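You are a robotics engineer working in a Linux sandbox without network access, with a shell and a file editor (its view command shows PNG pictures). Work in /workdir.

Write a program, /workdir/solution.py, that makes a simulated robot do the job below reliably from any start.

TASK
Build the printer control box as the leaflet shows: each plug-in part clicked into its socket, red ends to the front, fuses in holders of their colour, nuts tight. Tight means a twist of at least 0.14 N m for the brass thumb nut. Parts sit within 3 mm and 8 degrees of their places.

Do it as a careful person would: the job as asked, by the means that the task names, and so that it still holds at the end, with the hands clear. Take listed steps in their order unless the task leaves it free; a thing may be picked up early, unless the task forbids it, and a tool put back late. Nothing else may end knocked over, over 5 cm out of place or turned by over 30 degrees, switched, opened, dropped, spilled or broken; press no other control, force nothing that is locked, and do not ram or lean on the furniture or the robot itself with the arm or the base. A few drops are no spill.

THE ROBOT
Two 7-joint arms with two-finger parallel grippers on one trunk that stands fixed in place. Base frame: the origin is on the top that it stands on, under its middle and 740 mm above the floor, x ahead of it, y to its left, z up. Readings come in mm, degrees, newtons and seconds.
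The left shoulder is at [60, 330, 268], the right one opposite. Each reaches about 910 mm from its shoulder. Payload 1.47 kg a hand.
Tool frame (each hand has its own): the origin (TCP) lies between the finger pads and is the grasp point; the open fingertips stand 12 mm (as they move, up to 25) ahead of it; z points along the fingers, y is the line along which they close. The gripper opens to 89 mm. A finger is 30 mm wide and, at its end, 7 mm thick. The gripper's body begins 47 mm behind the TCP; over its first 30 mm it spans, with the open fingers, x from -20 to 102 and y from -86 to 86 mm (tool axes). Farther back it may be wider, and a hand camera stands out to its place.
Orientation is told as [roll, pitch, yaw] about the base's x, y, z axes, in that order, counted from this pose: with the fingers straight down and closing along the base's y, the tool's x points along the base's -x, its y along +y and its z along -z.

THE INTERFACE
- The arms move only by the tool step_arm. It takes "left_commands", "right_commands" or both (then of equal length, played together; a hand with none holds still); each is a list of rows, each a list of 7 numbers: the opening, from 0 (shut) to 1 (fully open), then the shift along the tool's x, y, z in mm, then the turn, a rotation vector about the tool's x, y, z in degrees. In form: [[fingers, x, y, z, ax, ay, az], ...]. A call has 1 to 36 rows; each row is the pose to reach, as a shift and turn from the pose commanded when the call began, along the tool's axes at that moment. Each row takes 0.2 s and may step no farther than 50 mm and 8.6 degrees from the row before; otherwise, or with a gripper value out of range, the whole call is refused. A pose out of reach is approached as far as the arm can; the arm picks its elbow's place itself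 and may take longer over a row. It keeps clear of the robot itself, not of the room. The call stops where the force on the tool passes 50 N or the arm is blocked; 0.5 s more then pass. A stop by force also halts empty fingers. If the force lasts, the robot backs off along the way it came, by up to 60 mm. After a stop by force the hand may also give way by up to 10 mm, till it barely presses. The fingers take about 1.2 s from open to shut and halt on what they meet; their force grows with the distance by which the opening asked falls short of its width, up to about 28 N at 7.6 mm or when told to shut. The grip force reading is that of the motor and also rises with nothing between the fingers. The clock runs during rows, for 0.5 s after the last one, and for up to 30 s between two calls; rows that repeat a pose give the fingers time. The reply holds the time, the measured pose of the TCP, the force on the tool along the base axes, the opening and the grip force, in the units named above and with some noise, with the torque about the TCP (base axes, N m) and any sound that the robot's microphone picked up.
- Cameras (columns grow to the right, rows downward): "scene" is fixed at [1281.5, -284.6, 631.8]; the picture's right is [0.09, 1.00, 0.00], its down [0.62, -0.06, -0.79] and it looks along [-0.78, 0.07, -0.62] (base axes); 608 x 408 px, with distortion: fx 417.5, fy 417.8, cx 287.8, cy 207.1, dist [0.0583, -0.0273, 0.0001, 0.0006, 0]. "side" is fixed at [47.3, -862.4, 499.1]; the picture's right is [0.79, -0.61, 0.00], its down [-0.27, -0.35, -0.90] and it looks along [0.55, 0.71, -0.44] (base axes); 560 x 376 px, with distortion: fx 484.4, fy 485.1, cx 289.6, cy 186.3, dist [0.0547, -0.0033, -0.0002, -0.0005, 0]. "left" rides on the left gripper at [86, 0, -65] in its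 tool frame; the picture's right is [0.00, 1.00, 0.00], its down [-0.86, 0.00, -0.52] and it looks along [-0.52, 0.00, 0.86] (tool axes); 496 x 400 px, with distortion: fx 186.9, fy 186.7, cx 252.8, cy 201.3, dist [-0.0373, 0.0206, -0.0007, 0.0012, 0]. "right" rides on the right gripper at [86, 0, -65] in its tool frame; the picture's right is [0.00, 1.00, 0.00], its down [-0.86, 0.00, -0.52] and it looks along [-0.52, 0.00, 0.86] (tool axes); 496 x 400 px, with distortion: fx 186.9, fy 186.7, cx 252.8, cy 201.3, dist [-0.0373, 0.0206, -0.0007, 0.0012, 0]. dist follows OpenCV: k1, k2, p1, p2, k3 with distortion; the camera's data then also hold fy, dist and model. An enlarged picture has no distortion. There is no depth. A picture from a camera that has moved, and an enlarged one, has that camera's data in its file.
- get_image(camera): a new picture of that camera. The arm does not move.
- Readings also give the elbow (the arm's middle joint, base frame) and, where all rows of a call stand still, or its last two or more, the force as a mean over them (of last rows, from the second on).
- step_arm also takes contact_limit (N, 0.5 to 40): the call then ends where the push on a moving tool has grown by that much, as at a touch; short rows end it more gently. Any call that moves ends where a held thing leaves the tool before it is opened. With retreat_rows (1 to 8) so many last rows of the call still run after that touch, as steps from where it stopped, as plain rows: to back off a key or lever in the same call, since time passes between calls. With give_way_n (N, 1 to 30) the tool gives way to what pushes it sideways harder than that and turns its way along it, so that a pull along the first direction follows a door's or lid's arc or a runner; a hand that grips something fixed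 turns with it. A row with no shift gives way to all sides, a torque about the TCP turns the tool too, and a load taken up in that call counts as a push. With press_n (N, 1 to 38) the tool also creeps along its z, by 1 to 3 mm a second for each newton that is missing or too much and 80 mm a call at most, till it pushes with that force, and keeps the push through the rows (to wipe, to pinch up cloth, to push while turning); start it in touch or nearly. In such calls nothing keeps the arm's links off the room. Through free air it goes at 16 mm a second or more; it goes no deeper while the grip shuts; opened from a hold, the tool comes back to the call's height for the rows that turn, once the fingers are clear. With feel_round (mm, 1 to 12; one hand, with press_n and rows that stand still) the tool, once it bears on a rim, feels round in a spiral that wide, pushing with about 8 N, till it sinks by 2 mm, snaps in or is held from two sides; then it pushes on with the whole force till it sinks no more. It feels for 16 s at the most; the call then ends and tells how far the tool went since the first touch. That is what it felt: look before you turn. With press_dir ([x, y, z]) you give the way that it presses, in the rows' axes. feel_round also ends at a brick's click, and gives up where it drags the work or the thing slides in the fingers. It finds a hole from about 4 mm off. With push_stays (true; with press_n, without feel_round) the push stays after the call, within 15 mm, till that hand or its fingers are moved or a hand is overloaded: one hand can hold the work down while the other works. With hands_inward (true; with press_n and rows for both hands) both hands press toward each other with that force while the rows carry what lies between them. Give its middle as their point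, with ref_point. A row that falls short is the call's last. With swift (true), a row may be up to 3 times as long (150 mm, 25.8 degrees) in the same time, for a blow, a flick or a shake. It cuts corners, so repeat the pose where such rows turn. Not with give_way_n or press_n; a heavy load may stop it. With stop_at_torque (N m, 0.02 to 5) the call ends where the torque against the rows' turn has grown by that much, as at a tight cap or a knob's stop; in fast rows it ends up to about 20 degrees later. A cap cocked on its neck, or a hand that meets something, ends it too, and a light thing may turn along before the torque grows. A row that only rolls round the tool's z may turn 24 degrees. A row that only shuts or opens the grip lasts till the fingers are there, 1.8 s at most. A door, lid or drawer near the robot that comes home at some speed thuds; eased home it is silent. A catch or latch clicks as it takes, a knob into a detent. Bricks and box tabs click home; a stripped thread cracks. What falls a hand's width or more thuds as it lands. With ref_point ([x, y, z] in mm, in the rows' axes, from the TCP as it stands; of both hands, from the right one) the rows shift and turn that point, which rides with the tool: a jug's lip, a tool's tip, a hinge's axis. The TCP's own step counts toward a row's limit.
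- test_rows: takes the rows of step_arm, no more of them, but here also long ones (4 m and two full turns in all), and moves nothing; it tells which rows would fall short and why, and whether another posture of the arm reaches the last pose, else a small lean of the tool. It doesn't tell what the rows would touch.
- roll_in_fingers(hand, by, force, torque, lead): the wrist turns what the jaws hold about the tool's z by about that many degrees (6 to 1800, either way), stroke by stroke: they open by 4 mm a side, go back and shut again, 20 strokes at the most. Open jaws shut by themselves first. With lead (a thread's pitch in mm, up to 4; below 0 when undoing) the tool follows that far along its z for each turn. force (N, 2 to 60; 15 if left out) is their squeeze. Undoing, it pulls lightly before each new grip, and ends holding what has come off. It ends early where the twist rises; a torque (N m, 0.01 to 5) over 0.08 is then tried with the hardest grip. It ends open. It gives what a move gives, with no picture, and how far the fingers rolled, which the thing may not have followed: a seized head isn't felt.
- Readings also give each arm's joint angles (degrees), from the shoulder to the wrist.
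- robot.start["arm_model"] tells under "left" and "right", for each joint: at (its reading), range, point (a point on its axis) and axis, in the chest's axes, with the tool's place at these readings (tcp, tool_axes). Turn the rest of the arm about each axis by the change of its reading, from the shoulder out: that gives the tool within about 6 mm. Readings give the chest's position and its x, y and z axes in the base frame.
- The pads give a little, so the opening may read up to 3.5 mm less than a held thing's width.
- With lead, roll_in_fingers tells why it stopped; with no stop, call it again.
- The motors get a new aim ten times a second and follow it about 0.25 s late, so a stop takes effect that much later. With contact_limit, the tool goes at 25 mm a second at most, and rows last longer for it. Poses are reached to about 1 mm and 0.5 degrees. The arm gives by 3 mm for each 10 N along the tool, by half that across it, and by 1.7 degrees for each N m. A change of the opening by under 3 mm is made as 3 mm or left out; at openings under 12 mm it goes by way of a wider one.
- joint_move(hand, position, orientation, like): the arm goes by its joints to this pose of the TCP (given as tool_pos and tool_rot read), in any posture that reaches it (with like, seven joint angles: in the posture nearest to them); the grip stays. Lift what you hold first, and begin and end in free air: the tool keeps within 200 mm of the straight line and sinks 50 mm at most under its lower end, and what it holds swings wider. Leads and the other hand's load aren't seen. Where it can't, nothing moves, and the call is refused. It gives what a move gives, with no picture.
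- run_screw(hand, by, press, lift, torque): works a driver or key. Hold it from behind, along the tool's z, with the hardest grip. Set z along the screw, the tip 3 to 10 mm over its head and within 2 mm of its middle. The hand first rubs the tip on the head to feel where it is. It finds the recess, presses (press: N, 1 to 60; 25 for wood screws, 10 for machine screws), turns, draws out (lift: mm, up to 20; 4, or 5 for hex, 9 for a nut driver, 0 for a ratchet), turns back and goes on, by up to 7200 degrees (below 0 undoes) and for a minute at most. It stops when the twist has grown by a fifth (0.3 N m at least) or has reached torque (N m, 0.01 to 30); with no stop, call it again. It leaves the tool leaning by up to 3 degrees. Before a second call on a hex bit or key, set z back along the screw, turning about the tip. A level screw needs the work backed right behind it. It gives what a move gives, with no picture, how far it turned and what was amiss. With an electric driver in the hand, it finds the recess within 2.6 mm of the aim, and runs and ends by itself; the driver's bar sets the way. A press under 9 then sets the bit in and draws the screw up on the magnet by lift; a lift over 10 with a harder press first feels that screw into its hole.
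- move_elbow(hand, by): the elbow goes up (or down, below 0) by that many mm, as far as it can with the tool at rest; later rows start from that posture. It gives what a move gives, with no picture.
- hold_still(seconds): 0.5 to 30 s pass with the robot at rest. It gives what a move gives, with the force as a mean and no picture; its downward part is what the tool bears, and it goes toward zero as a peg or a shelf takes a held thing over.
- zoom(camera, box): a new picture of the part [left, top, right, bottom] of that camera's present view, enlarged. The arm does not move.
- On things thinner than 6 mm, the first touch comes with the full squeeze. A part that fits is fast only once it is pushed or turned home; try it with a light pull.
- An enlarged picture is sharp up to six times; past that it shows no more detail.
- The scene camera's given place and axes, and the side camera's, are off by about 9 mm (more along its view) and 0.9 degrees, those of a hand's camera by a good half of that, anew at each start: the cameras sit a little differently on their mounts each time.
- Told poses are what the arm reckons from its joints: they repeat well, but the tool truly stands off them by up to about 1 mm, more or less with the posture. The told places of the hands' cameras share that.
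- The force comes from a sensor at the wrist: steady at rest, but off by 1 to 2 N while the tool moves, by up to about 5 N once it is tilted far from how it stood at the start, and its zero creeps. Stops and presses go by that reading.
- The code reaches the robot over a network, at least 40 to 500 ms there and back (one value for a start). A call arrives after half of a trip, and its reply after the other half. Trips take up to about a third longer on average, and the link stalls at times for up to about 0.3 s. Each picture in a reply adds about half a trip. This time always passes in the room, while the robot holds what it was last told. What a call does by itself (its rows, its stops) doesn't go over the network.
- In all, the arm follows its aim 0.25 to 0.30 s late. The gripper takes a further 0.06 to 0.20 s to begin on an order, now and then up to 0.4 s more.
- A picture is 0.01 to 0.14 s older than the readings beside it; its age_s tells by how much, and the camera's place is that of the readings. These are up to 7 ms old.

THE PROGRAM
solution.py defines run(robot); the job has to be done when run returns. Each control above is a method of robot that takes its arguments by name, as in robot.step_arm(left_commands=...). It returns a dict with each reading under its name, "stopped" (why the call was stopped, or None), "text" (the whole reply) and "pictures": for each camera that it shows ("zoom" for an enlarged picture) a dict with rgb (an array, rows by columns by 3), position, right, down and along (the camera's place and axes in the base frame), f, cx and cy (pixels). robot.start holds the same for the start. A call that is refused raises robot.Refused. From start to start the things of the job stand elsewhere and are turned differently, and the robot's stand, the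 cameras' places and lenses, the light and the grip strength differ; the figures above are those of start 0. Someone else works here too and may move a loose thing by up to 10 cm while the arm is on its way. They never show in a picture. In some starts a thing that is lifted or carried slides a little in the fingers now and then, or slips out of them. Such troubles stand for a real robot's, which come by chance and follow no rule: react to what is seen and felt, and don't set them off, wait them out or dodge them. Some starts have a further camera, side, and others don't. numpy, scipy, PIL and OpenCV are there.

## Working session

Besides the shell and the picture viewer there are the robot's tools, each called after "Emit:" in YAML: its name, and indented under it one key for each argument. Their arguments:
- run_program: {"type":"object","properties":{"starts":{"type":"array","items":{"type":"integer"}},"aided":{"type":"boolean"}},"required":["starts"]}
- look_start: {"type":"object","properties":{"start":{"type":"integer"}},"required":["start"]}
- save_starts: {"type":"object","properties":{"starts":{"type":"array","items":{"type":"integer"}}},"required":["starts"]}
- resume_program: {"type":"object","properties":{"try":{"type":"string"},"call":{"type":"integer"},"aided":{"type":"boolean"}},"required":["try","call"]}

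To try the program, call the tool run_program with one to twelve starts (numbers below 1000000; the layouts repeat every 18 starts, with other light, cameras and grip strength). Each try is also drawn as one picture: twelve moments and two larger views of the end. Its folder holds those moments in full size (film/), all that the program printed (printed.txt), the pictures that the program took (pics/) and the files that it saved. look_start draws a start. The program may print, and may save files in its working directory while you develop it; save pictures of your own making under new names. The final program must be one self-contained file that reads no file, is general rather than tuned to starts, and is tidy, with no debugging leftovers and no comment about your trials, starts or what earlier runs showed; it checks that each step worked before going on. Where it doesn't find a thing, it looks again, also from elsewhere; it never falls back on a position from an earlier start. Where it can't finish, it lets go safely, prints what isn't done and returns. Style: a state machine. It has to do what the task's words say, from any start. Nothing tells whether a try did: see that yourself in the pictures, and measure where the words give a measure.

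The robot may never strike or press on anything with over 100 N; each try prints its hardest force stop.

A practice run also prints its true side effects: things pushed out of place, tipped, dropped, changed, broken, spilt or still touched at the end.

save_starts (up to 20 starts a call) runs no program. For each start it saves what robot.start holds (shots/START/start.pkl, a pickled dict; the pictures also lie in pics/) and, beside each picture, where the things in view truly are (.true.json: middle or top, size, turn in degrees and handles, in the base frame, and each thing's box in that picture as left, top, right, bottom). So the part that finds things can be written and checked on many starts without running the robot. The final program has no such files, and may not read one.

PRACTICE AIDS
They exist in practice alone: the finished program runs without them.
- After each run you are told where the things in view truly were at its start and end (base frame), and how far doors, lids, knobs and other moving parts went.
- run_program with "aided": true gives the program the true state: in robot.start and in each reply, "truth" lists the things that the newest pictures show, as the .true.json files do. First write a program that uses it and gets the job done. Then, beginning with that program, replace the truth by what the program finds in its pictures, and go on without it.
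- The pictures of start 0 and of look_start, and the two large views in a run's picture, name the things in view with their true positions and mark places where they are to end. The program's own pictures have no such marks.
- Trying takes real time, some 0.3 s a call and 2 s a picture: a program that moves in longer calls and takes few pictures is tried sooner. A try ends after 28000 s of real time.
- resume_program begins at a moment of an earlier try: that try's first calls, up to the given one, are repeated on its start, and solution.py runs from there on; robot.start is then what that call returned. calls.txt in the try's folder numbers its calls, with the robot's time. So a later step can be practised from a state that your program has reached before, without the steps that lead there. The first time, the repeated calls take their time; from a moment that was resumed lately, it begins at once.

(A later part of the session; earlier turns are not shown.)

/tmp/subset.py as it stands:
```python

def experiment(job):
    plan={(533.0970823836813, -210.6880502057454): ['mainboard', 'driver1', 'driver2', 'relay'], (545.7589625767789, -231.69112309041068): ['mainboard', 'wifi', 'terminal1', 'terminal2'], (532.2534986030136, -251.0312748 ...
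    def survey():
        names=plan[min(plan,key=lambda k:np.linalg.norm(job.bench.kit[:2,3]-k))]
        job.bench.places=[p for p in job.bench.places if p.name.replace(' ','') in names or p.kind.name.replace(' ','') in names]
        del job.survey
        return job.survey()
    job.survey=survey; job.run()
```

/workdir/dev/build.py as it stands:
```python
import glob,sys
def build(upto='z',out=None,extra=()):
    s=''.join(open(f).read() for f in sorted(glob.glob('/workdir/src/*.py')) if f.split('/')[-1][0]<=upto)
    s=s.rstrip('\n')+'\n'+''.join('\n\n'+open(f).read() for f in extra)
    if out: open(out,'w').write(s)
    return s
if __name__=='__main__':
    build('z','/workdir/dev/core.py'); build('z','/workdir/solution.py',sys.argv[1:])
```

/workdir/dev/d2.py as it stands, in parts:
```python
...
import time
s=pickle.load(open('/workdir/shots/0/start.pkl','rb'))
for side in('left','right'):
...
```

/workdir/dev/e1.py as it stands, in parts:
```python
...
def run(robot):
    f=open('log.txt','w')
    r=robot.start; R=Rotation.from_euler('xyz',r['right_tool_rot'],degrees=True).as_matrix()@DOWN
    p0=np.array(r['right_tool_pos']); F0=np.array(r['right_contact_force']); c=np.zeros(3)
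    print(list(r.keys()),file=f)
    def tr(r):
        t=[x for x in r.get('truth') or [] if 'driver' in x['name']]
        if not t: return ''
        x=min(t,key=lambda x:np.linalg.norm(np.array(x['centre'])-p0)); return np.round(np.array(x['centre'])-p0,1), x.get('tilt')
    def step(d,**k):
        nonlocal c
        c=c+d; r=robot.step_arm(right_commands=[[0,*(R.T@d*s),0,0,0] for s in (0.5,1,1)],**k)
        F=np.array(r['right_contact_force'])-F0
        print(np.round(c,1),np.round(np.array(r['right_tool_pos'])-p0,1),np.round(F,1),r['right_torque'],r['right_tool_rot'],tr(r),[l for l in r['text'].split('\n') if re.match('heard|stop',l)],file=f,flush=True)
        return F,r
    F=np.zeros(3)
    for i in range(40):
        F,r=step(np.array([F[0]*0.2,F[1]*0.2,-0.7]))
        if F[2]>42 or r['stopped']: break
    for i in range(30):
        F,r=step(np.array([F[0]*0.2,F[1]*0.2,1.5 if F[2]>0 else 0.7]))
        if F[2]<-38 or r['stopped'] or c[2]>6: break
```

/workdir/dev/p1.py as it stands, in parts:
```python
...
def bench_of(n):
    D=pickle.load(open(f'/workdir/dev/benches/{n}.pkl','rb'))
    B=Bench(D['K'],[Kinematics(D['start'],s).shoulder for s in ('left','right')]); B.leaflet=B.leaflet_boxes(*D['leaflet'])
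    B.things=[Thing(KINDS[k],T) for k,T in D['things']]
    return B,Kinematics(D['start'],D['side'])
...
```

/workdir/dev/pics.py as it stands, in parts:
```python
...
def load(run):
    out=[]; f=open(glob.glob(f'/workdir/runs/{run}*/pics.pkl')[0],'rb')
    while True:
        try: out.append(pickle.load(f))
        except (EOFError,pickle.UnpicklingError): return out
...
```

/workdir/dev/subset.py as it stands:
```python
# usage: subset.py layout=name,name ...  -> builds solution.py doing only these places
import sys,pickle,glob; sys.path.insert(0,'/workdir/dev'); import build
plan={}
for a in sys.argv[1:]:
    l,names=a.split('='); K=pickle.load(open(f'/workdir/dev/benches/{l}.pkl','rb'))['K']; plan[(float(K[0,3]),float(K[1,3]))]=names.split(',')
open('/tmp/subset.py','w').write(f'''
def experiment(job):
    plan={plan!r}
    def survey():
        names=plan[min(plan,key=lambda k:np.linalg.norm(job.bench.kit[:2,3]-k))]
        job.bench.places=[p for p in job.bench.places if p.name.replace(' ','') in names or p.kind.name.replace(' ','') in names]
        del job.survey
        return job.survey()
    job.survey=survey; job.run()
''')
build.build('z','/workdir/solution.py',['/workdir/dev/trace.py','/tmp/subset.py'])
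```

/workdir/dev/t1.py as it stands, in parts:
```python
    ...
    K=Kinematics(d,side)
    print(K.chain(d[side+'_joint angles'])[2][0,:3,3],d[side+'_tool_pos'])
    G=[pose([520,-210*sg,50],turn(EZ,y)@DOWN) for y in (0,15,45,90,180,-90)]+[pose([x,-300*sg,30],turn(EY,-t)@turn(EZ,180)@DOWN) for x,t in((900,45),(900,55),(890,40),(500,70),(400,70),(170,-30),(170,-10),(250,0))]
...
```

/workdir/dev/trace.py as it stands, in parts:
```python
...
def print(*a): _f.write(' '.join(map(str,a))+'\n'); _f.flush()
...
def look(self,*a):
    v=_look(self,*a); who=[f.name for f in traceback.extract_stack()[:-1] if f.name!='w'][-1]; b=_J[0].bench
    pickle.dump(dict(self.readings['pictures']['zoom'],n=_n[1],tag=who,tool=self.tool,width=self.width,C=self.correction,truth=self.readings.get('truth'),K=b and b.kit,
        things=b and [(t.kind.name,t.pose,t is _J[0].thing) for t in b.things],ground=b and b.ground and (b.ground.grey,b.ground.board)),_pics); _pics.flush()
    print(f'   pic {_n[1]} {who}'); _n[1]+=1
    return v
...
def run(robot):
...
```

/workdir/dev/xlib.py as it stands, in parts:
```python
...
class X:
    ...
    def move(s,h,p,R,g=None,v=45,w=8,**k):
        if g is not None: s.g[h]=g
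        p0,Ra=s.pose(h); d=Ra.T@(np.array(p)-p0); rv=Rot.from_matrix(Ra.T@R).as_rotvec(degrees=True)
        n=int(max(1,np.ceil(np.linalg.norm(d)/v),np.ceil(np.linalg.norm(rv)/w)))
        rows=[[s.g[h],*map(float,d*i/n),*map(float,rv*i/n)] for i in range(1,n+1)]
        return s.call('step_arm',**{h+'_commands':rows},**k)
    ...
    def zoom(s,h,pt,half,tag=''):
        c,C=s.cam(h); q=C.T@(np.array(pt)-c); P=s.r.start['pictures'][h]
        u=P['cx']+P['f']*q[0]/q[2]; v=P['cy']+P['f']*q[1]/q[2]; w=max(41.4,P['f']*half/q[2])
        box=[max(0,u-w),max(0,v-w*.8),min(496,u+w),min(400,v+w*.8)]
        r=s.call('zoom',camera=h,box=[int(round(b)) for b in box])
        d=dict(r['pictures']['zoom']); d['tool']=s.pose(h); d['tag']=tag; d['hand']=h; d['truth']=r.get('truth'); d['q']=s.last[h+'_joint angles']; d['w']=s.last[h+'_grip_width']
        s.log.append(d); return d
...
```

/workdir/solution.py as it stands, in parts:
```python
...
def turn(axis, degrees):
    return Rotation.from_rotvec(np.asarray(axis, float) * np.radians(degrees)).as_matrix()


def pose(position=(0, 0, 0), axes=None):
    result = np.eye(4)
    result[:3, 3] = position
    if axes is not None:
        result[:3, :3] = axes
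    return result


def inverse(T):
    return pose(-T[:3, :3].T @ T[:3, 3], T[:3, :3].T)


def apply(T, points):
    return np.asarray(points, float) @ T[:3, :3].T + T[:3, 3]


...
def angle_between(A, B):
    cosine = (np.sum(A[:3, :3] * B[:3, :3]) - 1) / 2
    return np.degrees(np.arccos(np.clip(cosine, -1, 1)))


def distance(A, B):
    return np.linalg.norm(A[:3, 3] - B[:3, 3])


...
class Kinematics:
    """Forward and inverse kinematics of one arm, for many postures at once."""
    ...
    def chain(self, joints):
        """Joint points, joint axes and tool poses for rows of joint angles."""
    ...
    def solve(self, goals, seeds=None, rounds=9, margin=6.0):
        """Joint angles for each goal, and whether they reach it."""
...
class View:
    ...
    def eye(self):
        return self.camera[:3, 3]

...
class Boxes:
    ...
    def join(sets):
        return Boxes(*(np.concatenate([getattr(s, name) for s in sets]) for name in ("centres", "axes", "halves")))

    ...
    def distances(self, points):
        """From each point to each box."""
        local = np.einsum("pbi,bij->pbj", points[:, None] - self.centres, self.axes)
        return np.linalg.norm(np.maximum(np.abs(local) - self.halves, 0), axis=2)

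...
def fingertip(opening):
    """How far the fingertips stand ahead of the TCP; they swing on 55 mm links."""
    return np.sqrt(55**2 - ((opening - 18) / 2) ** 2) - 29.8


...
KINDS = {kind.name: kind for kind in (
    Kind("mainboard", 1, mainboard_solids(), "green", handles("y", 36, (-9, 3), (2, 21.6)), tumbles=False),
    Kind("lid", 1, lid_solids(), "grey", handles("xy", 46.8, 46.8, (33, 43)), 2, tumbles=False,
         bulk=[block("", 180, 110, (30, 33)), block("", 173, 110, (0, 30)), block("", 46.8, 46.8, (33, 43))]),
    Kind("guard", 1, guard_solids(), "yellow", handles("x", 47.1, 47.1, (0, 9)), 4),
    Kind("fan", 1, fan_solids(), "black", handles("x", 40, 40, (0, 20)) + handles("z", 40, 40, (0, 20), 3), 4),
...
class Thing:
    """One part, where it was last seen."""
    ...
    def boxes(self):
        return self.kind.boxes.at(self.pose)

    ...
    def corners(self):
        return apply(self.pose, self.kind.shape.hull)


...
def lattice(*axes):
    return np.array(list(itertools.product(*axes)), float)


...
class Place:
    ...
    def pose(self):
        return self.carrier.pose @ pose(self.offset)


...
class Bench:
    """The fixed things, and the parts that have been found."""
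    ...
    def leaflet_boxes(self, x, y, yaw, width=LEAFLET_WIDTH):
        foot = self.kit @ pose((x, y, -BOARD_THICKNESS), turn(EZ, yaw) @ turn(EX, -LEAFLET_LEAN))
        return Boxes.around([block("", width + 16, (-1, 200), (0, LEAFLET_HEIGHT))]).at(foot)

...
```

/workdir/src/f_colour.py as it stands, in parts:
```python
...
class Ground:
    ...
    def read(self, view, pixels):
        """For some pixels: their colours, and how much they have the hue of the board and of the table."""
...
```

Emit:
run_program:
  starts: [0,4,1,8,15,9,13]
  aided: true

```text
start 0: the program ran to its end; ended at 107 s after 63 calls; force stops 0; side effects: none; picture: runs/016_start0/film.png
truly, at the start (base frame, mm): green mainboard middle [332.0, -96.0, 31.0], turned -2.0 degrees; cable grommet middle [464.0, -117.0, 23.0], turned 2.0 degrees; cable grommet middle [496.0, -316.0, 23.0], turned 134.0 degrees; control box lid middle [782.0, -116.0, 33.0], turned -2.0 degrees; stepper driver middle [198.0, -90.0, 19.0], turned 69.0 degrees; stepper driver middle [262.0, -249.0, 19.0], turned 11.0 degrees; stepper driver middle [260.0, -345.0, 7.0], turned 137.0 degrees; stepper driver middle [562.0, -306.0, 19.0], turned 90.0 degrees; stepper driver middle [390.0, -199.0, 23.0], turned -2.0 degrees; terminal block middle [175.0, -200.0, 18.0], turned -14.0 degrees; terminal block middle [353.0, -320.0, 18.0], turned -44.0 degrees; terminal block middle [360.0, -201.0, 18.0], turned 61.0 degrees; red fuse middle [665.0, -281.0, 22.0], turned -2.0 degrees; yellow fuse middle [715.0, -283.0, 22.0], turned -2.0 degrees; wifi module middle [748.0, -332.0, 21.0], turned 45.0 degrees; blue relay middle [914.0, -277.0, 9.0], turned -97.0 degrees
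truly, at the end (base frame, mm): green mainboard middle [332.0, -96.0, 31.0], turned -2.0 degrees; cable grommet middle [464.0, -117.0, 23.0], turned 2.0 degrees; cable grommet middle [496.0, -316.0, 23.0], turned 134.0 degrees; control box lid middle [782.0, -116.0, 33.0], turned -2.0 degrees; stepper driver middle [198.0, -90.0, 19.0], turned 69.0 degrees; stepper driver middle [262.0, -249.0, 19.0], turned 11.0 degrees; stepper driver middle [260.0, -345.0, 7.0], turned 137.0 degrees; stepper driver middle [562.0, -306.0, 19.0], turned 90.0 degrees; stepper driver middle [390.0, -199.0, 23.0], turned -2.0 degrees; terminal block middle [175.0, -200.0, 18.0], turned -14.0 degrees; terminal block middle [353.0, -320.0, 18.0], turned -44.0 degrees; terminal block middle [360.0, -201.0, 18.0], turned 61.0 degrees; red fuse middle [665.0, -281.0, 22.0], turned -2.0 degrees; yellow fuse middle [715.0, -283.0, 22.0], turned -2.0 degrees; wifi module middle [748.0, -332.0, 21.0], turned 45.0 degrees; blue relay middle [914.0, -277.0, 9.0], turned -97.0 degrees

start 4: the program ran to its end; ended at 101 s after 63 calls; force stops 0; side effects: none; picture: runs/016_start4/film.png
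truly, at the start (base frame, mm): green mainboard middle [349.0, -110.0, 30.0], turned -5.0 degrees; cable grommet middle [518.0, -80.0, 22.0], turned 123.0 degrees; cable grommet middle [552.0, -347.0, 22.0], turned 175.0 degrees; control box lid middle [850.0, -104.0, 32.0], turned -101.0 degrees; stepper driver middle [265.0, -303.0, 18.0], turned -54.0 degrees; stepper driver middle [239.0, -251.0, 18.0], turned -110.0 degrees; stepper driver middle [245.0, -361.0, 6.0], turned 156.0 degrees; stepper driver middle [420.0, -293.0, 18.0], turned -154.0 degrees; stepper driver middle [376.0, -254.0, 18.0], turned -122.0 degrees; terminal block middle [164.0, -232.0, 5.0], turned 163.0 degrees; terminal block middle [341.0, -280.0, 21.0], turned -5.0 degrees; terminal block middle [466.0, -304.0, 17.0], turned 49.0 degrees; red fuse middle [675.0, -306.0, 21.0], turned -5.0 degrees; yellow fuse middle [725.0, -310.0, 21.0], turned -5.0 degrees; wifi module middle [900.0, -255.0, 20.0], turned -80.0 degrees; blue relay middle [850.0, -243.0, 18.0], turned -35.0 degrees
truly, at the end (base frame, mm): green mainboard middle [349.0, -110.0, 30.0], turned -5.0 degrees; cable grommet middle [518.0, -80.0, 22.0], turned 123.0 degrees; cable grommet middle [552.0, -347.0, 22.0], turned 175.0 degrees; control box lid middle [850.0, -104.0, 32.0], turned -101.0 degrees; stepper driver middle [265.0, -303.0, 18.0], turned -54.0 degrees; stepper driver middle [239.0, -251.0, 18.0], turned -110.0 degrees; stepper driver middle [245.0, -361.0, 6.0], turned 156.0 degrees; stepper driver middle [420.0, -293.0, 18.0], turned -154.0 degrees; stepper driver middle [376.0, -254.0, 18.0], turned -122.0 degrees; terminal block middle [164.0, -232.0, 5.0], turned 163.0 degrees; terminal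 block middle [341.0, -280.0, 21.0], turned -5.0 degrees; terminal block middle [466.0, -304.0, 17.0], turned 49.0 degrees; red fuse middle [675.0, -306.0, 21.0], turned -5.0 degrees; yellow fuse middle [725.0, -310.0, 21.0], turned -5.0 degrees; wifi module middle [900.0, -255.0, 20.0], turned -80.0 degrees; blue relay middle [850.0, -243.0, 18.0], turned -35.0 degrees

start 1: the program ran to its end; ended at 93 s after 63 calls; force stops 0; side effects: none; picture: runs/016_start1/film.png
truly, at the start (base frame, mm): green mainboard middle [346.0, -116.0, 31.0], turned -9.0 degrees; cable grommet middle [500.0, -79.0, 23.0], turned 46.0 degrees; cable grommet middle [478.0, -157.0, 23.0], turned -45.0 degrees; control box lid middle [790.0, -185.0, 33.0], turned -9.0 degrees; stepper driver middle [206.0, -291.0, 19.0], turned 141.0 degrees; stepper driver middle [176.0, -181.0, 19.0], turned -94.0 degrees; stepper driver middle [129.0, -215.0, 7.0], turned 81.0 degrees; stepper driver middle [346.0, -217.0, 23.0], turned -9.0 degrees; stepper driver middle [408.0, -234.0, 19.0], turned -31.0 degrees; terminal block middle [204.0, -96.0, 18.0], turned -16.0 degrees; terminal block middle [414.0, -340.0, 18.0], turned -105.0 degrees; terminal block middle [339.0, -316.0, 18.0], turned 163.0 degrees; red fuse middle [577.0, -340.0, 15.0], turned 42.0 degrees; yellow fuse middle [705.0, -344.0, 22.0], turned -9.0 degrees; wifi module middle [856.0, -474.0, 9.0], turned 56.0 degrees; blue relay middle [808.0, -411.0, 19.0], turned -71.0 degrees
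truly, at the end (base frame, mm): green mainboard middle [346.0, -116.0, 31.0], turned -9.0 degrees; cable grommet middle [500.0, -79.0, 23.0], turned 46.0 degrees; cable grommet middle [478.0, -157.0, 23.0], turned -45.0 degrees; control box lid middle [790.0, -185.0, 33.0], turned -9.0 degrees; stepper driver middle [206.0, -291.0, 19.0], turned 141.0 degrees; stepper driver middle [176.0, -181.0, 19.0], turned -94.0 degrees; stepper driver middle [129.0, -215.0, 7.0], turned 81.0 degrees; stepper driver middle [346.0, -217.0, 23.0], turned -9.0 degrees; stepper driver middle [408.0, -234.0, 19.0], turned -31.0 degrees; terminal block middle [204.0, -96.0, 18.0], turned -16.0 degrees; terminal block middle [414.0, -340.0, 18.0], turned -105.0 degrees; terminal block middle [339.0, -316.0, 18.0], turned 163.0 degrees; red fuse middle [577.0, -340.0, 15.0], turned 42.0 degrees; yellow fuse middle [705.0, -344.0, 22.0], turned -9.0 degrees; wifi module middle [856.0, -474.0, 9.0], turned 56.0 degrees; blue relay middle [808.0, -411.0, 19.0], turned -71.0 degrees

start 8: the program ran to its end; ended at 89 s after 63 calls; force stops 0; side effects: none; picture: runs/016_start8/film.png
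truly, at the start (base frame, mm): green mainboard middle [765.0, 229.0, 31.0], turned -167.0 degrees; cable grommet middle [599.0, 143.0, 22.0], turned -41.0 degrees; cable grommet middle [514.0, 382.0, 22.0], turned -78.0 degrees; control box lid middle [328.0, 125.0, 33.0], turned -167.0 degrees; stepper driver middle [806.0, 326.0, 19.0], turned 144.0 degrees; stepper driver middle [775.0, 494.0, 7.0], turned -123.0 degrees; stepper driver middle [763.0, 444.0, 19.0], turned -100.0 degrees; stepper driver middle [673.0, 305.0, 19.0], turned -57.0 degrees; stepper driver middle [703.0, 377.0, 19.0], turned 57.0 degrees; terminal block middle [919.0, 355.0, 6.0], turned -43.0 degrees; terminal block middle [700.0, 420.0, 18.0], turned -136.0 degrees; terminal block middle [656.0, 367.0, 18.0], turned 112.0 degrees; red fuse middle [395.0, 316.0, 22.0], turned -167.0 degrees; yellow fuse middle [347.0, 305.0, 22.0], turned -167.0 degrees; wifi module middle [236.0, 299.0, 20.0], turned 36.0 degrees; blue relay middle [147.0, 167.0, 7.0], turned 145.0 degrees
truly, at the end (base frame, mm): green mainboard middle [765.0, 229.0, 31.0], turned -167.0 degrees; cable grommet middle [599.0, 143.0, 22.0], turned -41.0 degrees; cable grommet middle [514.0, 382.0, 22.0], turned -78.0 degrees; control box lid middle [328.0, 125.0, 33.0], turned -167.0 degrees; stepper driver middle [806.0, 326.0, 19.0], turned 144.0 degrees; stepper driver middle [775.0, 494.0, 7.0], turned -123.0 degrees; stepper driver middle [763.0, 444.0, 19.0], turned -100.0 degrees; stepper driver middle [673.0, 305.0, 19.0], turned -57.0 degrees; stepper driver middle [703.0, 377.0, 19.0], turned 57.0 degrees; terminal block middle [919.0, 355.0, 6.0], turned -43.0 degrees; terminal block middle [700.0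, 420.0, 18.0], turned -136.0 degrees; terminal block middle [656.0, 367.0, 18.0], turned 112.0 degrees; red fuse middle [395.0, 316.0, 22.0], turned -167.0 degrees; yellow fuse middle [347.0, 305.0, 22.0], turned -167.0 degrees; wifi module middle [236.0, 299.0, 20.0], turned 36.0 degrees; blue relay middle [147.0, 167.0, 7.0], turned 145.0 degrees

start 15: the program ran to its end; ended at 92 s after 64 calls; force stops 0; side effects: none; picture: runs/016_start15/film.png
truly, at the start (base frame, mm): green mainboard middle [334.0, -116.0, 26.0], turned -8.0 degrees; cable grommet middle [672.0, -103.0, 18.0], turned -48.0 degrees; cable grommet middle [452.0, -150.0, 18.0], turned -103.0 degrees; control box lid middle [879.0, -168.0, 22.0], turned -92.0 degrees; stepper driver middle [175.0, -288.0, 14.0], turned 37.0 degrees; stepper driver middle [173.0, -138.0, 14.0], turned 41.0 degrees; stepper driver middle [239.0, -359.0, 2.0], turned 118.0 degrees; stepper driver middle [419.0, -326.0, 14.0], turned -152.0 degrees; stepper driver middle [381.0, -224.0, 18.0], turned -8.0 degrees; terminal block middle [292.0, -254.0, 13.0], turned -83.0 degrees; terminal block middle [301.0, -346.0, 12.0], turned -177.0 degrees; terminal block middle [362.0, -292.0, 17.0], turned -8.0 degrees; red fuse middle [647.0, -333.0, 17.0], turned -8.0 degrees; yellow fuse middle [696.0, -340.0, 17.0], turned -8.0 degrees; wifi module middle [822.0, -387.0, 15.0], turned -24.0 degrees; blue relay middle [785.0, -439.0, 2.0], turned 39.0 degrees
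truly, at the end (base frame, mm): green mainboard middle [334.0, -116.0, 26.0], turned -8.0 degrees; cable grommet middle [672.0, -103.0, 18.0], turned -48.0 degrees; cable grommet middle [452.0, -150.0, 18.0], turned -103.0 degrees; control box lid middle [879.0, -168.0, 22.0], turned -92.0 degrees; stepper driver middle [175.0, -288.0, 14.0], turned 37.0 degrees; stepper driver middle [173.0, -138.0, 14.0], turned 41.0 degrees; stepper driver middle [239.0, -359.0, 2.0], turned 118.0 degrees; stepper driver middle [419.0, -326.0, 14.0], turned -152.0 degrees; stepper driver middle [381.0, -224.0, 18.0], turned -8.0 degrees; terminal block middle [292.0, -254.0, 13.0], turned -83.0 degrees; terminal block middle [301.0, -346.0, 12.0], turned -177.0 degrees; terminal block middle [362.0, -292.0, 17.0], turned -8.0 degrees; red fuse middle [647.0, -333.0, 17.0], turned -8.0 degrees; yellow fuse middle [696.0, -340.0, 17.0], turned -8.0 degrees; wifi module middle [822.0, -387.0, 15.0], turned -24.0 degrees; blue relay middle [785.0, -439.0, 2.0], turned 39.0 degrees

start 9: the program ran to its end; ended at 78 s after 63 calls; force stops 0; side effects: none; picture: runs/016_start9/film.png
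truly, at the start (base frame, mm): green mainboard middle [353.0, -97.0, 31.0], turned -4.0 degrees; cable grommet middle [496.0, -132.0, 22.0], turned 21.0 degrees; cable grommet middle [708.0, -148.0, 22.0], turned 13.0 degrees; control box lid middle [878.0, -68.0, 27.0], turned -5.0 degrees; stepper driver middle [217.0, -207.0, 19.0], turned 15.0 degrees; stepper driver middle [250.0, -147.0, 19.0], turned -16.0 degrees; stepper driver middle [251.0, -336.0, 7.0], turned 2.0 degrees; stepper driver middle [390.0, -230.0, 19.0], turned -68.0 degrees; stepper driver middle [427.0, -255.0, 19.0], turned 113.0 degrees; terminal block middle [187.0, -268.0, 18.0], turned -44.0 degrees; terminal block middle [381.0, -368.0, 6.0], turned -111.0 degrees; terminal block middle [439.0, -301.0, 18.0], turned -124.0 degrees; red fuse middle [679.0, -293.0, 22.0], turned -4.0 degrees; yellow fuse middle [729.0, -297.0, 22.0], turned -4.0 degrees; wifi module middle [835.0, -390.0, 8.0], turned 8.0 degrees; blue relay middle [873.0, -396.0, 7.0], turned 60.0 degrees
truly, at the end (base frame, mm): green mainboard middle [353.0, -97.0, 31.0], turned -4.0 degrees; cable grommet middle [496.0, -132.0, 22.0], turned 21.0 degrees; cable grommet middle [708.0, -148.0, 22.0], turned 13.0 degrees; control box lid middle [878.0, -68.0, 27.0], turned -5.0 degrees; stepper driver middle [217.0, -207.0, 19.0], turned 15.0 degrees; stepper driver middle [250.0, -147.0, 19.0], turned -16.0 degrees; stepper driver middle [251.0, -336.0, 7.0], turned 2.0 degrees; stepper driver middle [390.0, -230.0, 19.0], turned -68.0 degrees; stepper driver middle [427.0, -255.0, 19.0], turned 113.0 degrees; terminal block middle [187.0, -268.0, 18.0], turned -44.0 degrees; terminal block middle [381.0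, -368.0, 6.0], turned -111.0 degrees; terminal block middle [439.0, -301.0, 18.0], turned -124.0 degrees; red fuse middle [679.0, -293.0, 22.0], turned -4.0 degrees; yellow fuse middle [729.0, -297.0, 22.0], turned -4.0 degrees; wifi module middle [835.0, -390.0, 8.0], turned 8.0 degrees; blue relay middle [873.0, -396.0, 7.0], turned 60.0 degrees

start 13: the program ran to its end; ended at 95 s after 63 calls; force stops 0; side effects: none; picture: runs/016_start13/film.png
truly, at the start (base frame, mm): green mainboard middle [739.0, 124.0, 24.0], turned -177.0 degrees; cable grommet middle [557.0, 66.0, 16.0], turned -31.0 degrees; cable grommet middle [389.0, 96.0, 16.0], turned -153.0 degrees; control box lid middle [186.0, 82.0, 21.0], turned -77.0 degrees; stepper driver middle [731.0, 354.0, 13.0], turned 137.0 degrees; stepper driver middle [840.0, 328.0, 13.0], turned 63.0 degrees; stepper driver middle [809.0, 238.0, 13.0], turned -32.0 degrees; stepper driver middle [603.0, 310.0, 13.0], turned 155.0 degrees; stepper driver middle [645.0, 210.0, 13.0], turned 108.0 degrees; terminal block middle [862.0, 279.0, 11.0], turned 151.0 degrees; terminal block middle [653.0, 323.0, 11.0], turned -11.0 degrees; terminal block middle [711.0, 227.0, 11.0], turned 19.0 degrees; red fuse middle [389.0, 273.0, 15.0], turned -177.0 degrees; yellow fuse middle [339.0, 270.0, 15.0], turned -177.0 degrees; wifi module middle [261.0, 284.0, 14.0], turned -37.0 degrees; blue relay middle [205.0, 321.0, 13.0], turned -63.0 degrees
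truly, at the end (base frame, mm): green mainboard middle [739.0, 124.0, 24.0], turned -177.0 degrees; cable grommet middle [557.0, 66.0, 16.0], turned -31.0 degrees; cable grommet middle [389.0, 96.0, 16.0], turned -153.0 degrees; control box lid middle [186.0, 82.0, 21.0], turned -77.0 degrees; stepper driver middle [731.0, 354.0, 13.0], turned 137.0 degrees; stepper driver middle [840.0, 328.0, 13.0], turned 63.0 degrees; stepper driver middle [809.0, 238.0, 13.0], turned -32.0 degrees; stepper driver middle [603.0, 310.0, 13.0], turned 155.0 degrees; stepper driver middle [645.0, 210.0, 13.0], turned 108.0 degrees; terminal block middle [862.0, 279.0, 11.0], turned 151.0 degrees; terminal block middle [653.0, 323.0, 11.0], turned -11.0 degrees; terminal block middle [711.0, 227.0, 11.0], turned 19.0 degrees; red fuse middle [389.0, 273.0, 15.0], turned -177.0 degrees; yellow fuse middle [339.0, 270.0, 15.0], turned -177.0 degrees; wifi module middle [261.0, 284.0, 14.0], turned -37.0 degrees; blue relay middle [205.0, 321.0, 13.0], turned -63.0 degrees
```

```bash
cd /workdir && tail -8 runs/016_start0/log.txt | cut -c1-250; grep -h "discover" runs/016_*/log.txt | awk '{print NF-1}' | xargs; grep -h REFUSED runs/016_*/log.txt | head -5
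```

```text
    return (self.into(place, start) or self.stood_up(place, start) or self.aside(start, sides, can_go_on)
            ~~~~~~~~~^^^^^^^^^^^^^^
  File "solution.py", line 1740, in into
    move = self.search(start, targets, np.zeros(len(targets)), place.most_lean, wanted=wanted)
                                                               ^^^^^^^^^^^^^^^
AttributeError: 'Place' object has no attribute 'most_lean'

END 106.5 cpu 33.705669019
40 40 40 40 40 40 40
```

```bash
cd /workdir && sed -i 's/place.most_lean/place.joint.most_lean/' src/n_plan.py && sed -n '/^class Ground/,/def evidence/p' src/f_colour.py | head -40; cat > dev/mock.py <<'EOF'
# kinematic dry run of solution.py (trace build) with vision stubbed: mock.py [layouts]
import sys,os,pickle,time,glob,types,re,numpy as np
from multiprocessing import Pool
def go(n):
    os.makedirs(f'/tmp/mock/{n}',exist_ok=True); os.chdir(f'/tmp/mock/{n}')
    m=types.ModuleType('sol'); sys.modules['sol']=m; exec(compile(open('/workdir/solution.py').read(),'/workdir/solution.py','exec'),m.__dict__)
    D=pickle.load(open(f'/workdir/dev/benches/{n}.pkl','rb')); S=dict(D['start']); S['pictures']=pickle.load(open('/workdir/shots/0/start.pkl','rb'))['pictures']
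    class Rb:
        class Refused(Exception): pass
        start=S
        def __init__(s): s.k={h:m.Kinematics(S,h) for h in('left','right')}; s.q={h:np.array(S[h+'_joint angles']) for h in s.k}; s.t=0; s.w=89
        def T(s,h): return s.k[h].chain(s.q[h])[2][0]
        def rep(s,h,stopped=None,text=''):
            T=s.T(h); s.t+=0.8
            return {h+'_tool_pos':T[:3,3],h+'_tool_rot':m.Rotation.from_matrix(T[:3,:3]@m.DOWN).as_euler('xyz',degrees=True),h+'_joint angles':s.q[h],h+'_grip_width':round(s.w,1),'text':text,'stopped':stopped,'time_s':s.t}
        def joint_move(s,hand,position,orientation,like):
            T=m.pose(position,m.Rotation.from_euler('xyz',orientation,degrees=True).as_matrix()@m.DOWN); q=s.k[hand].solve(T,like,margin=0)[0][0]
            s.t+=1.5+np.abs(q-s.q[hand]).max()/90; s.q[hand]=q; return s.rep(hand)
        def step_arm(s,contact_limit=None,press_n=None,press_dir=None,give_way_n=None,stop_at_torque=None,**k):
            (key,rows),=k.items(); h=key[:-9]; T0=s.T(h); job=m._J[0]; stop=None; rows=np.array(rows); assert len(rows)<=36 and 0<=rows[0,0]<=1
            w=rows[-1,0]*89; th=job.thing
            if w<s.w and th is not None and job.move and s.w>=job.move.width-.1 and th.boxes.distances(m.apply(T0,m.lattice(range(-14,15,2),(0,),(12,16,m.fingertip(job.move.width)-.5)))).min()<.3: w=max(w,job.move.width)
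            if w==0 and job.hands and job.hands.held: w=s.w
            s.w=w; last=np.eye(4)
            for r in rows:
                d=m.pose(r[1:4],m.turn(r[4:],1)); assert m.distance(d,last)<50 and m.angle_between(d,last)<24; last=d; T=T0@d; s.t+=.2
                if contact_limit and job.hands.held: low=(job.move.target@job.hands.grasp)[2,3]
                elif contact_limit and w==0: low=th.corners[:,2].max()+m.fingertip(0)
                else: low=-1e9
                if T[2,3]<low: T[2,3]=low; stop='touch'
                q,ok=s.k[h].solve(T,s.q[h],margin=0); s.q[h]=q[0]
                if stop: break
            return s.rep(h,stop,'heard: snap' if press_n and press_n>(15 if th.kind.count>1 else 25) else '')
        def zoom(s,camera,box): r=s.rep(camera); s.t-=.3; r['pictures']={'zoom':dict(S['pictures'][camera],rgb=np.zeros((4,4,3)),dist=0,position=(s.T(camera)@m.CAMERA_MOUNT)[:3,3])}; return r
        def roll_in_fingers(s,hand,**k):
            job=m._J[0]; s.q[hand]=s.k[hand].solve(job.move.target@job.hands.grasp,s.q[hand])[0][0]; s.w=27; return s.rep(hand,text=TIGHT)
    class G(m.Ground):
        def __init__(s,kit,views): s.kit=kit; s.to_kit=m.inverse(kit); s.grey=s.board=0
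    G.__name__='Ground'; G.__module__='sol'; m.Ground=G
    m.guess_kit=lambda v:D['K']; m.calibrate=lambda v,k:(D['K'],np.eye(4),1); m.fit_edges=lambda s,T,*a,**k:(T,.8)
    m.search_pose=lambda *a:(m._J[0].thing.pose,1.); m.Clues=lambda *a:types.SimpleNamespace(colour_score=lambda T:.5)
    def disc(B,views):
        if not B.things: B.leaflet=B.leaflet_boxes(*D['leaflet']); B.things=[m.Thing(m.KINDS[k],T) for k,T in D['things']]
    m.Bench.discover=disc
    m.run(Rb()); L=open('log.txt').read().split('\n')
    bad=[l for l in L if l and not re.match(r'\s|==',l)]
    if 'Traceback' in ''.join(bad): bad=L[-9:]
    return f'L{n}: moves {sum("plan " in l for l in L)} '+' | '.join(bad)[:700]
TIGHT='twist'
if __name__=='__main__':
    with Pool(2,maxtasksperchild=1) as p:
        for s in p.imap(go,sys.argv[1:] or sorted(int(os.path.basename(f)[:-4]) for f in glob.glob('/workdir/dev/benches/*.pkl'))): print(s,flush=True)
EOF
python3 dev/build.py dev/trace.py; OMP_NUM_THREADS=1 timeout 500 python3 dev/mock.py 0 8
```

```text
class Ground:
    """The kit board on the table: where it lies, and the colours that the hand's camera gives both."""

    def __init__(self, kit, views):
        self.kit, self.to_kit = kit, inverse(kit)
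        boards, tables = [], []
        for view in views:
            pixels = grid(np.arange(4, view.size[0], 9), np.arange(4, view.size[1], 9))[..., :2].reshape(-1, 2)
            points = view.on_level(pixels, kit[2, 3])
            rgb, inset = view.rgb[pixels[:, 1].astype(int), pixels[:, 0].astype(int)] + 1.0, self.inset(points)
            seen = view.sees(points) & (view.rays(pixels)[:, 2] < -0.3)
            board, table = rgb[seen & (inset > 5)], rgb[seen & (inset < -15) & (inset > -70)]
            if min(len(board), len(table)) > 150:
                tables.append(np.median(table, 0))
                blueness = (board / tables[-1])[:, 2] / (board / tables[-1])[:, 0]
                boards += list(board[(blueness > 1.2) & (blueness < 2)] / tables[-1])
        if not boards:
            raise Setback("the kit board is not in view")
        self.grey = np.median([table / table[1] for table in tables], 0).astype(np.float32)
        self.board = np.median(boards, 0).astype(np.float32)

    def inset(self, points):
        """How far inside the kit board's rim each point lies."""
        local = apply(self.to_kit, points)[..., :2]
        return np.minimum(local - BOARD[0], BOARD[1] - local).min(-1)

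    def level(self, points):
        return self.kit[2, 3] - BOARD_THICKNESS * (self.inset(points) < 0)

    def read(self, view, pixels):
        """For some pixels: their colours, and how much they have the hue of the board and of the table."""
        rgb = sample(view.smooth, pixels) / self.grey
        hsv = hue_saturation(rgb)
        over_board = self.inset(view.on_level(pixels, self.kit[2, 3])) > 0
        blue = chroma(90 * self.board)
        board = ramp(np.linalg.norm(chroma(rgb) - blue, axis=-1) / np.linalg.norm(blue), 0.9, 0.55) * over_board
        return rgb[..., 1] + 1, hsv, board, ramp(hsv[..., 1], 0.32, 0.16) * ~over_board

    def table_tone(self, view, pixels=None):
        """How bright the table is, or would be, among the pixels or in the whole view."""
L0: moves 36 guard: the fingers did not shut on the part as planned | guard: the fingers did not shut on the part as planned | guard: the fingers did not shut on the part as planned | END 1627.960006810653 cpu 18.514287569
L8: moves 37 guard: the fingers did not shut on the part as planned | guard: the fingers did not shut on the part as planned | guard: the fingers did not shut on the part as planned | END 1649.7915370354713 cpu 16.973640787
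```

```bash
cd /workdir && sed -i 's/range(-14,15,2),(0,),/range(-14,15,2),(0,job.move.width\/2-.5),/' dev/mock.py && OMP_NUM_THREADS=1 timeout 570 python3 dev/mock.py | cut -c1-330; python3 dev/subset.py 0=mainboard,driver1,driver2,relay,terminal1,wifi 1=mainboard,yellowfuse,redfuse,terminal1,grommet 8=grommet,lid,nut1,fan 15=lid,fan,guard,nut1 9=lid,nut,fan,guard;  OMP_NUM_THREADS=1 python3 dev/mock.py 0 9
```

```text
L0: moves 34 END 1622.5376258675306 cpu 18.958115855
L1: moves 41 terminal 1: the pose is out of reach | terminal 1: the pose is out of reach | terminal 1: the pose is out of reach | terminal 2: the pose is out of reach | terminal 2: the pose is out of reach | terminal 2: the pose is out of reach | terminal 3: the pose is out of reach | terminal 3: the pose is out of reach | termi
L2: moves 32 driver 5: no grasp reaches the part | driver 5: no grasp reaches the part | driver 5: no grasp reaches the part | grommet 2: no grasp reaches the part | grommet 2: no grasp reaches the part | grommet 2: no grasp reaches the part | END 1573.2790619031164 cpu 23.099371145
L3: moves 24 driver 5: no grasp reaches the part | driver 5: no grasp reaches the part | driver 5: no grasp reaches the part | red fuse: the pose is out of reach | red fuse: the part met something 10 mm above the board | red fuse: the part met something 10 mm above the board | red fuse: the part met something 10 mm above the boa
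L4: moves 32 END 1533.8383513807946 cpu 17.241710211
L6: moves 28 yellow fuse: the pose is out of reach | yellow fuse: the part met something 10 mm above the board | yellow fuse: the part met something 10 mm above the board | yellow fuse: the part met something 10 mm above the board | yellow fuse: the part met something 10 mm above the board | yellow fuse: the part met something 1
L7: moves 36 driver 5: no grasp reaches the part | driver 5: no grasp reaches the part | driver 5: no grasp reaches the part | END 1726.5498104150533 cpu 26.056409508
L8: moves 35 END 1643.9954636166733 cpu 16.941957567
L9: moves 35 END 1646.5038476112693 cpu 19.643600711
L10: moves 27 relay: the pose is out of reach | relay: the pose is out of reach | relay: the pose is out of reach | red fuse: the pose is out of reach | red fuse: the part met something 10 mm above the board | red fuse: the part met something 10 mm above the board | red fuse: the part met something 10 mm above the board | red fu
L11: moves 32 terminal 3: no grasp reaches the part | terminal 3: no grasp reaches the part | terminal 3: no grasp reaches the part | END 1557.5506902379348 cpu 17.441338968
L12: moves 36 terminal 1: the pose is out of reach | terminal 1: the pose is out of reach | terminal 1: the pose is out of reach | terminal 2: the pose is out of reach | terminal 2: the pose is out of reach | terminal 2: the pose is out of reach | terminal 3: the pose is out of reach | terminal 3: the pose is out of reach | term
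L13: moves 37 END 1740.3379723139942 cpu 18.391546484
L14: moves 34 terminal 1: the pose is out of reach | terminal 1: the pose is out of reach | terminal 1: the pose is out of reach | terminal 2: the pose is out of reach | terminal 2: the pose is out of reach | terminal 2: the pose is out of reach | terminal 3: the pose is out of reach | terminal 3: the pose is out of reach | term
L15: moves 33 END 1579.8423673945404 cpu 13.65917444
L16: moves 36 terminal 2: no grasp reaches the part | terminal 3: no grasp reaches the part | terminal 3: no grasp reaches the part | terminal 3: no grasp reaches the part | END 1702.0829634982967 cpu 21.945503906
L17: moves 37 END 1731.2133052980573 cpu 18.036200927
L0: moves 13 END 651.9270100207343 cpu 7.940876706
L9: moves 6 END 360.4762819956308 cpu 2.235356574
```

Emit:
run_program:
  starts: [0,1,8,15,9]
  aided: true

```text
start 0: the program ran to its end; ended at 538 s after 292 calls; force stops 0; side effects: none; picture: runs/017_start0/film.png
truly, at the start (base frame, mm): green mainboard middle [332.0, -96.0, 31.0], turned -2.0 degrees; cable grommet middle [464.0, -117.0, 23.0], turned 2.0 degrees; cable grommet middle [496.0, -316.0, 23.0], turned 134.0 degrees; control box lid middle [782.0, -116.0, 33.0], turned -2.0 degrees; stepper driver middle [198.0, -90.0, 19.0], turned 69.0 degrees; stepper driver middle [262.0, -249.0, 19.0], turned 11.0 degrees; stepper driver middle [260.0, -345.0, 7.0], turned 137.0 degrees; stepper driver middle [562.0, -306.0, 19.0], turned 90.0 degrees; stepper driver middle [390.0, -199.0, 23.0], turned -2.0 degrees; terminal block middle [175.0, -200.0, 18.0], turned -14.0 degrees; terminal block middle [353.0, -320.0, 18.0], turned -44.0 degrees; terminal block middle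 [360.0, -201.0, 18.0], turned 61.0 degrees; red fuse middle [665.0, -281.0, 22.0], turned -2.0 degrees; yellow fuse middle [715.0, -283.0, 22.0], turned -2.0 degrees; wifi module middle [748.0, -332.0, 21.0], turned 45.0 degrees; blue relay middle [914.0, -277.0, 9.0], turned -97.0 degrees
truly, at the end (base frame, mm): green mainboard middle [531.0, -211.0, 33.0], turned -3.0 degrees; cable grommet middle [464.0, -117.0, 23.0], turned 2.0 degrees; cable grommet middle [496.0, -316.0, 23.0], turned 134.0 degrees; control box lid middle [782.0, -116.0, 33.0], turned -2.0 degrees; stepper driver middle [198.0, -90.0, 19.0], turned 69.0 degrees; stepper driver middle [262.0, -249.0, 19.0], turned 11.0 degrees; stepper driver middle [511.0, -69.0, 19.0], turned -148.0 degrees; stepper driver middle [562.0, -306.0, 19.0], turned 90.0 degrees; stepper driver middle [390.0, -199.0, 23.0], turned -2.0 degrees; terminal block middle [487.0, -242.0, 34.0], turned -2.0 degrees; terminal block middle [353.0, -320.0, 18.0], turned -44.0 degrees; terminal block middle [360.0, -201.0, 18.0], turned 61.0 degrees; red fuse middle [665.0, -281.0, 22.0], turned -2.0 degrees; yellow fuse middle [715.0, -283.0, 22.0], turned -2.0 degrees; wifi module middle [485.0, -212.0, 33.0], turned -2.0 degrees; blue relay middle [914.0, -277.0, 9.0], turned -97.0 degrees

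start 1: the program ran to its end; ended at 788 s after 506 calls; force stops 0; side effects: none; picture: runs/017_start1/film.png
truly, at the start (base frame, mm): green mainboard middle [346.0, -116.0, 31.0], turned -9.0 degrees; cable grommet middle [500.0, -79.0, 23.0], turned 46.0 degrees; cable grommet middle [478.0, -157.0, 23.0], turned -45.0 degrees; control box lid middle [790.0, -185.0, 33.0], turned -9.0 degrees; stepper driver middle [206.0, -291.0, 19.0], turned 141.0 degrees; stepper driver middle [176.0, -181.0, 19.0], turned -94.0 degrees; stepper driver middle [129.0, -215.0, 7.0], turned 81.0 degrees; stepper driver middle [346.0, -217.0, 23.0], turned -9.0 degrees; stepper driver middle [408.0, -234.0, 19.0], turned -31.0 degrees; terminal block middle [204.0, -96.0, 18.0], turned -16.0 degrees; terminal block middle [414.0, -340.0, 18.0], turned -105.0 degrees; terminal block middle [339.0, -316.0, 18.0], turned 163.0 degrees; red fuse middle [577.0, -340.0, 15.0], turned 42.0 degrees; yellow fuse middle [705.0, -344.0, 22.0], turned -9.0 degrees; wifi module middle [856.0, -474.0, 9.0], turned 56.0 degrees; blue relay middle [808.0, -411.0, 19.0], turned -71.0 degrees
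truly, at the end (base frame, mm): green mainboard middle [531.0, -252.0, 33.0], turned -9.0 degrees; cable grommet middle [621.0, -253.0, 47.0], turned -9.0 degrees; cable grommet middle [442.0, -250.0, 47.0], turned -9.0 degrees; control box lid middle [790.0, -185.0, 33.0], turned -9.0 degrees; stepper driver middle [205.0, -290.0, 19.0], turned 141.0 degrees; stepper driver middle [176.0, -182.0, 19.0], turned -93.0 degrees; stepper driver middle [129.0, -215.0, 7.0], turned 81.0 degrees; stepper driver middle [346.0, -217.0, 23.0], turned -9.0 degrees; stepper driver middle [409.0, -234.0, 19.0], turned -31.0 degrees; terminal block middle [204.0, -96.0, 18.0], turned -16.0 degrees; terminal block middle [484.0, -278.0, 34.0], turned -8.0 degrees; terminal block middle [339.0, -316.0, 18.0], turned 163.0 degrees; red fuse middle [655.0, -336.0, 22.0], turned -8.0 degrees; yellow fuse middle [704.0, -344.0, 22.0], turned -8.0 degrees; wifi module middle [856.0, -474.0, 9.0], turned 56.0 degrees; blue relay middle [808.0, -412.0, 19.0], turned -71.0 degrees

start 8: the program ran to its end; ended at 301 s after 199 calls; force stops 0; side effects: none; picture: runs/017_start8/film.png
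truly, at the start (base frame, mm): green mainboard middle [765.0, 229.0, 31.0], turned -167.0 degrees; cable grommet middle [599.0, 143.0, 22.0], turned -41.0 degrees; cable grommet middle [514.0, 382.0, 22.0], turned -78.0 degrees; control box lid middle [328.0, 125.0, 33.0], turned -167.0 degrees; stepper driver middle [806.0, 326.0, 19.0], turned 144.0 degrees; stepper driver middle [775.0, 494.0, 7.0], turned -123.0 degrees; stepper driver middle [763.0, 444.0, 19.0], turned -100.0 degrees; stepper driver middle [673.0, 305.0, 19.0], turned -57.0 degrees; stepper driver middle [703.0, 377.0, 19.0], turned 57.0 degrees; terminal block middle [919.0, 355.0, 6.0], turned -43.0 degrees; terminal block middle [700.0, 420.0, 18.0], turned -136.0 degrees; terminal block middle [656.0, 367.0, 18.0], turned 112.0 degrees; red fuse middle [395.0, 316.0, 22.0], turned -167.0 degrees; yellow fuse middle [347.0, 305.0, 22.0], turned -167.0 degrees; wifi module middle [236.0, 299.0, 20.0], turned 36.0 degrees; blue relay middle [147.0, 167.0, 7.0], turned 145.0 degrees
truly, at the end (base frame, mm): green mainboard middle [766.0, 229.0, 31.0], turned -167.0 degrees; cable grommet middle [458.0, 253.0, 46.0], turned 13.0 degrees; cable grommet middle [624.0, 317.0, 46.0], turned -167.0 degrees; control box lid middle [379.0, 155.0, 33.0], turned -166.0 degrees; stepper driver middle [806.0, 326.0, 19.0], turned 144.0 degrees; stepper driver middle [775.0, 494.0, 7.0], turned -123.0 degrees; stepper driver middle [763.0, 443.0, 19.0], turned -100.0 degrees; stepper driver middle [673.0, 305.0, 19.0], turned -57.0 degrees; stepper driver middle [703.0, 377.0, 19.0], turned 57.0 degrees; terminal block middle [919.0, 355.0, 6.0], turned -43.0 degrees; terminal block middle [700.0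, 420.0, 18.0], turned -136.0 degrees; terminal block middle [656.0, 367.0, 18.0], turned 112.0 degrees; red fuse middle [395.0, 316.0, 22.0], turned -167.0 degrees; yellow fuse middle [347.0, 305.0, 22.0], turned -167.0 degrees; wifi module middle [236.0, 299.0, 20.0], turned 36.0 degrees; blue relay middle [147.0, 167.0, 7.0], turned 145.0 degrees

start 15: the program ran to its end; ended at 375 s after 244 calls; force stops 0; side effects: none; picture: runs/017_start15/film.png
truly, at the start (base frame, mm): green mainboard middle [334.0, -116.0, 26.0], turned -8.0 degrees; cable grommet middle [672.0, -103.0, 18.0], turned -48.0 degrees; cable grommet middle [452.0, -150.0, 18.0], turned -103.0 degrees; control box lid middle [879.0, -168.0, 22.0], turned -92.0 degrees; stepper driver middle [175.0, -288.0, 14.0], turned 37.0 degrees; stepper driver middle [173.0, -138.0, 14.0], turned 41.0 degrees; stepper driver middle [239.0, -359.0, 2.0], turned 118.0 degrees; stepper driver middle [419.0, -326.0, 14.0], turned -152.0 degrees; stepper driver middle [381.0, -224.0, 18.0], turned -8.0 degrees; terminal block middle [292.0, -254.0, 13.0], turned -83.0 degrees; terminal block middle [301.0, -346.0, 12.0], turned -177.0 degrees; terminal block middle [362.0, -292.0, 17.0], turned -8.0 degrees; red fuse middle [647.0, -333.0, 17.0], turned -8.0 degrees; yellow fuse middle [696.0, -340.0, 17.0], turned -8.0 degrees; wifi module middle [822.0, -387.0, 15.0], turned -24.0 degrees; blue relay middle [785.0, -439.0, 2.0], turned 39.0 degrees
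truly, at the end (base frame, mm): green mainboard middle [334.0, -116.0, 26.0], turned -8.0 degrees; cable grommet middle [672.0, -103.0, 18.0], turned -48.0 degrees; cable grommet middle [452.0, -150.0, 18.0], turned -103.0 degrees; control box lid middle [521.0, -251.0, 44.0], turned -8.0 degrees; stepper driver middle [175.0, -288.0, 14.0], turned 37.0 degrees; stepper driver middle [173.0, -138.0, 14.0], turned 41.0 degrees; stepper driver middle [239.0, -359.0, 2.0], turned 118.0 degrees; stepper driver middle [419.0, -326.0, 14.0], turned -152.0 degrees; stepper driver middle [382.0, -224.0, 18.0], turned -8.0 degrees; terminal block middle [292.0, -254.0, 13.0], turned -83.0 degrees; terminal block middle [301.0, -346.0, 12.0], turned -177.0 degrees; terminal block middle [363.0, -292.0, 17.0], turned -8.0 degrees; red fuse middle [647.0, -333.0, 17.0], turned -8.0 degrees; yellow fuse middle [696.0, -340.0, 17.0], turned -8.0 degrees; wifi module middle [822.0, -387.0, 15.0], turned -24.0 degrees; blue relay middle [785.0, -439.0, 2.0], turned 39.0 degrees

start 9: the program ran to its end; ended at 324 s after 241 calls; force stops 0; side effects: cb guard is still touched; picture: runs/017_start9/film.png
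truly, at the start (base frame, mm): green mainboard middle [353.0, -97.0, 31.0], turned -4.0 degrees; cable grommet middle [496.0, -132.0, 22.0], turned 21.0 degrees; cable grommet middle [708.0, -148.0, 22.0], turned 13.0 degrees; control box lid middle [878.0, -68.0, 27.0], turned -5.0 degrees; stepper driver middle [217.0, -207.0, 19.0], turned 15.0 degrees; stepper driver middle [250.0, -147.0, 19.0], turned -16.0 degrees; stepper driver middle [251.0, -336.0, 7.0], turned 2.0 degrees; stepper driver middle [390.0, -230.0, 19.0], turned -68.0 degrees; stepper driver middle [427.0, -255.0, 19.0], turned 113.0 degrees; terminal block middle [187.0, -268.0, 18.0], turned -44.0 degrees; terminal block middle [381.0, -368.0, 6.0], turned -111.0 degrees; terminal block middle [439.0, -301.0, 18.0], turned -124.0 degrees; red fuse middle [679.0, -293.0, 22.0], turned -4.0 degrees; yellow fuse middle [729.0, -297.0, 22.0], turned -4.0 degrees; wifi module middle [835.0, -390.0, 8.0], turned 8.0 degrees; blue relay middle [873.0, -396.0, 7.0], turned 60.0 degrees
truly, at the end (base frame, mm): green mainboard middle [353.0, -97.0, 31.0], turned -4.0 degrees; cable grommet middle [496.0, -132.0, 22.0], turned 21.0 degrees; cable grommet middle [708.0, -148.0, 22.0], turned 13.0 degrees; control box lid middle [548.0, -220.0, 49.0], turned -4.0 degrees; stepper driver middle [217.0, -207.0, 19.0], turned 15.0 degrees; stepper driver middle [250.0, -147.0, 19.0], turned -16.0 degrees; stepper driver middle [251.0, -336.0, 7.0], turned 2.0 degrees; stepper driver middle [391.0, -230.0, 19.0], turned -68.0 degrees; stepper driver middle [427.0, -255.0, 19.0], turned 113.0 degrees; terminal block middle [187.0, -268.0, 18.0], turned -44.0 degrees; terminal block middle [381.0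, -368.0, 6.0], turned -111.0 degrees; terminal block middle [439.0, -301.0, 18.0], turned -124.0 degrees; red fuse middle [679.0, -293.0, 22.0], turned -4.0 degrees; yellow fuse middle [729.0, -297.0, 22.0], turned -4.0 degrees; wifi module middle [835.0, -390.0, 8.0], turned 8.0 degrees; blue relay middle [873.0, -396.0, 7.0], turned 60.0 degrees
```

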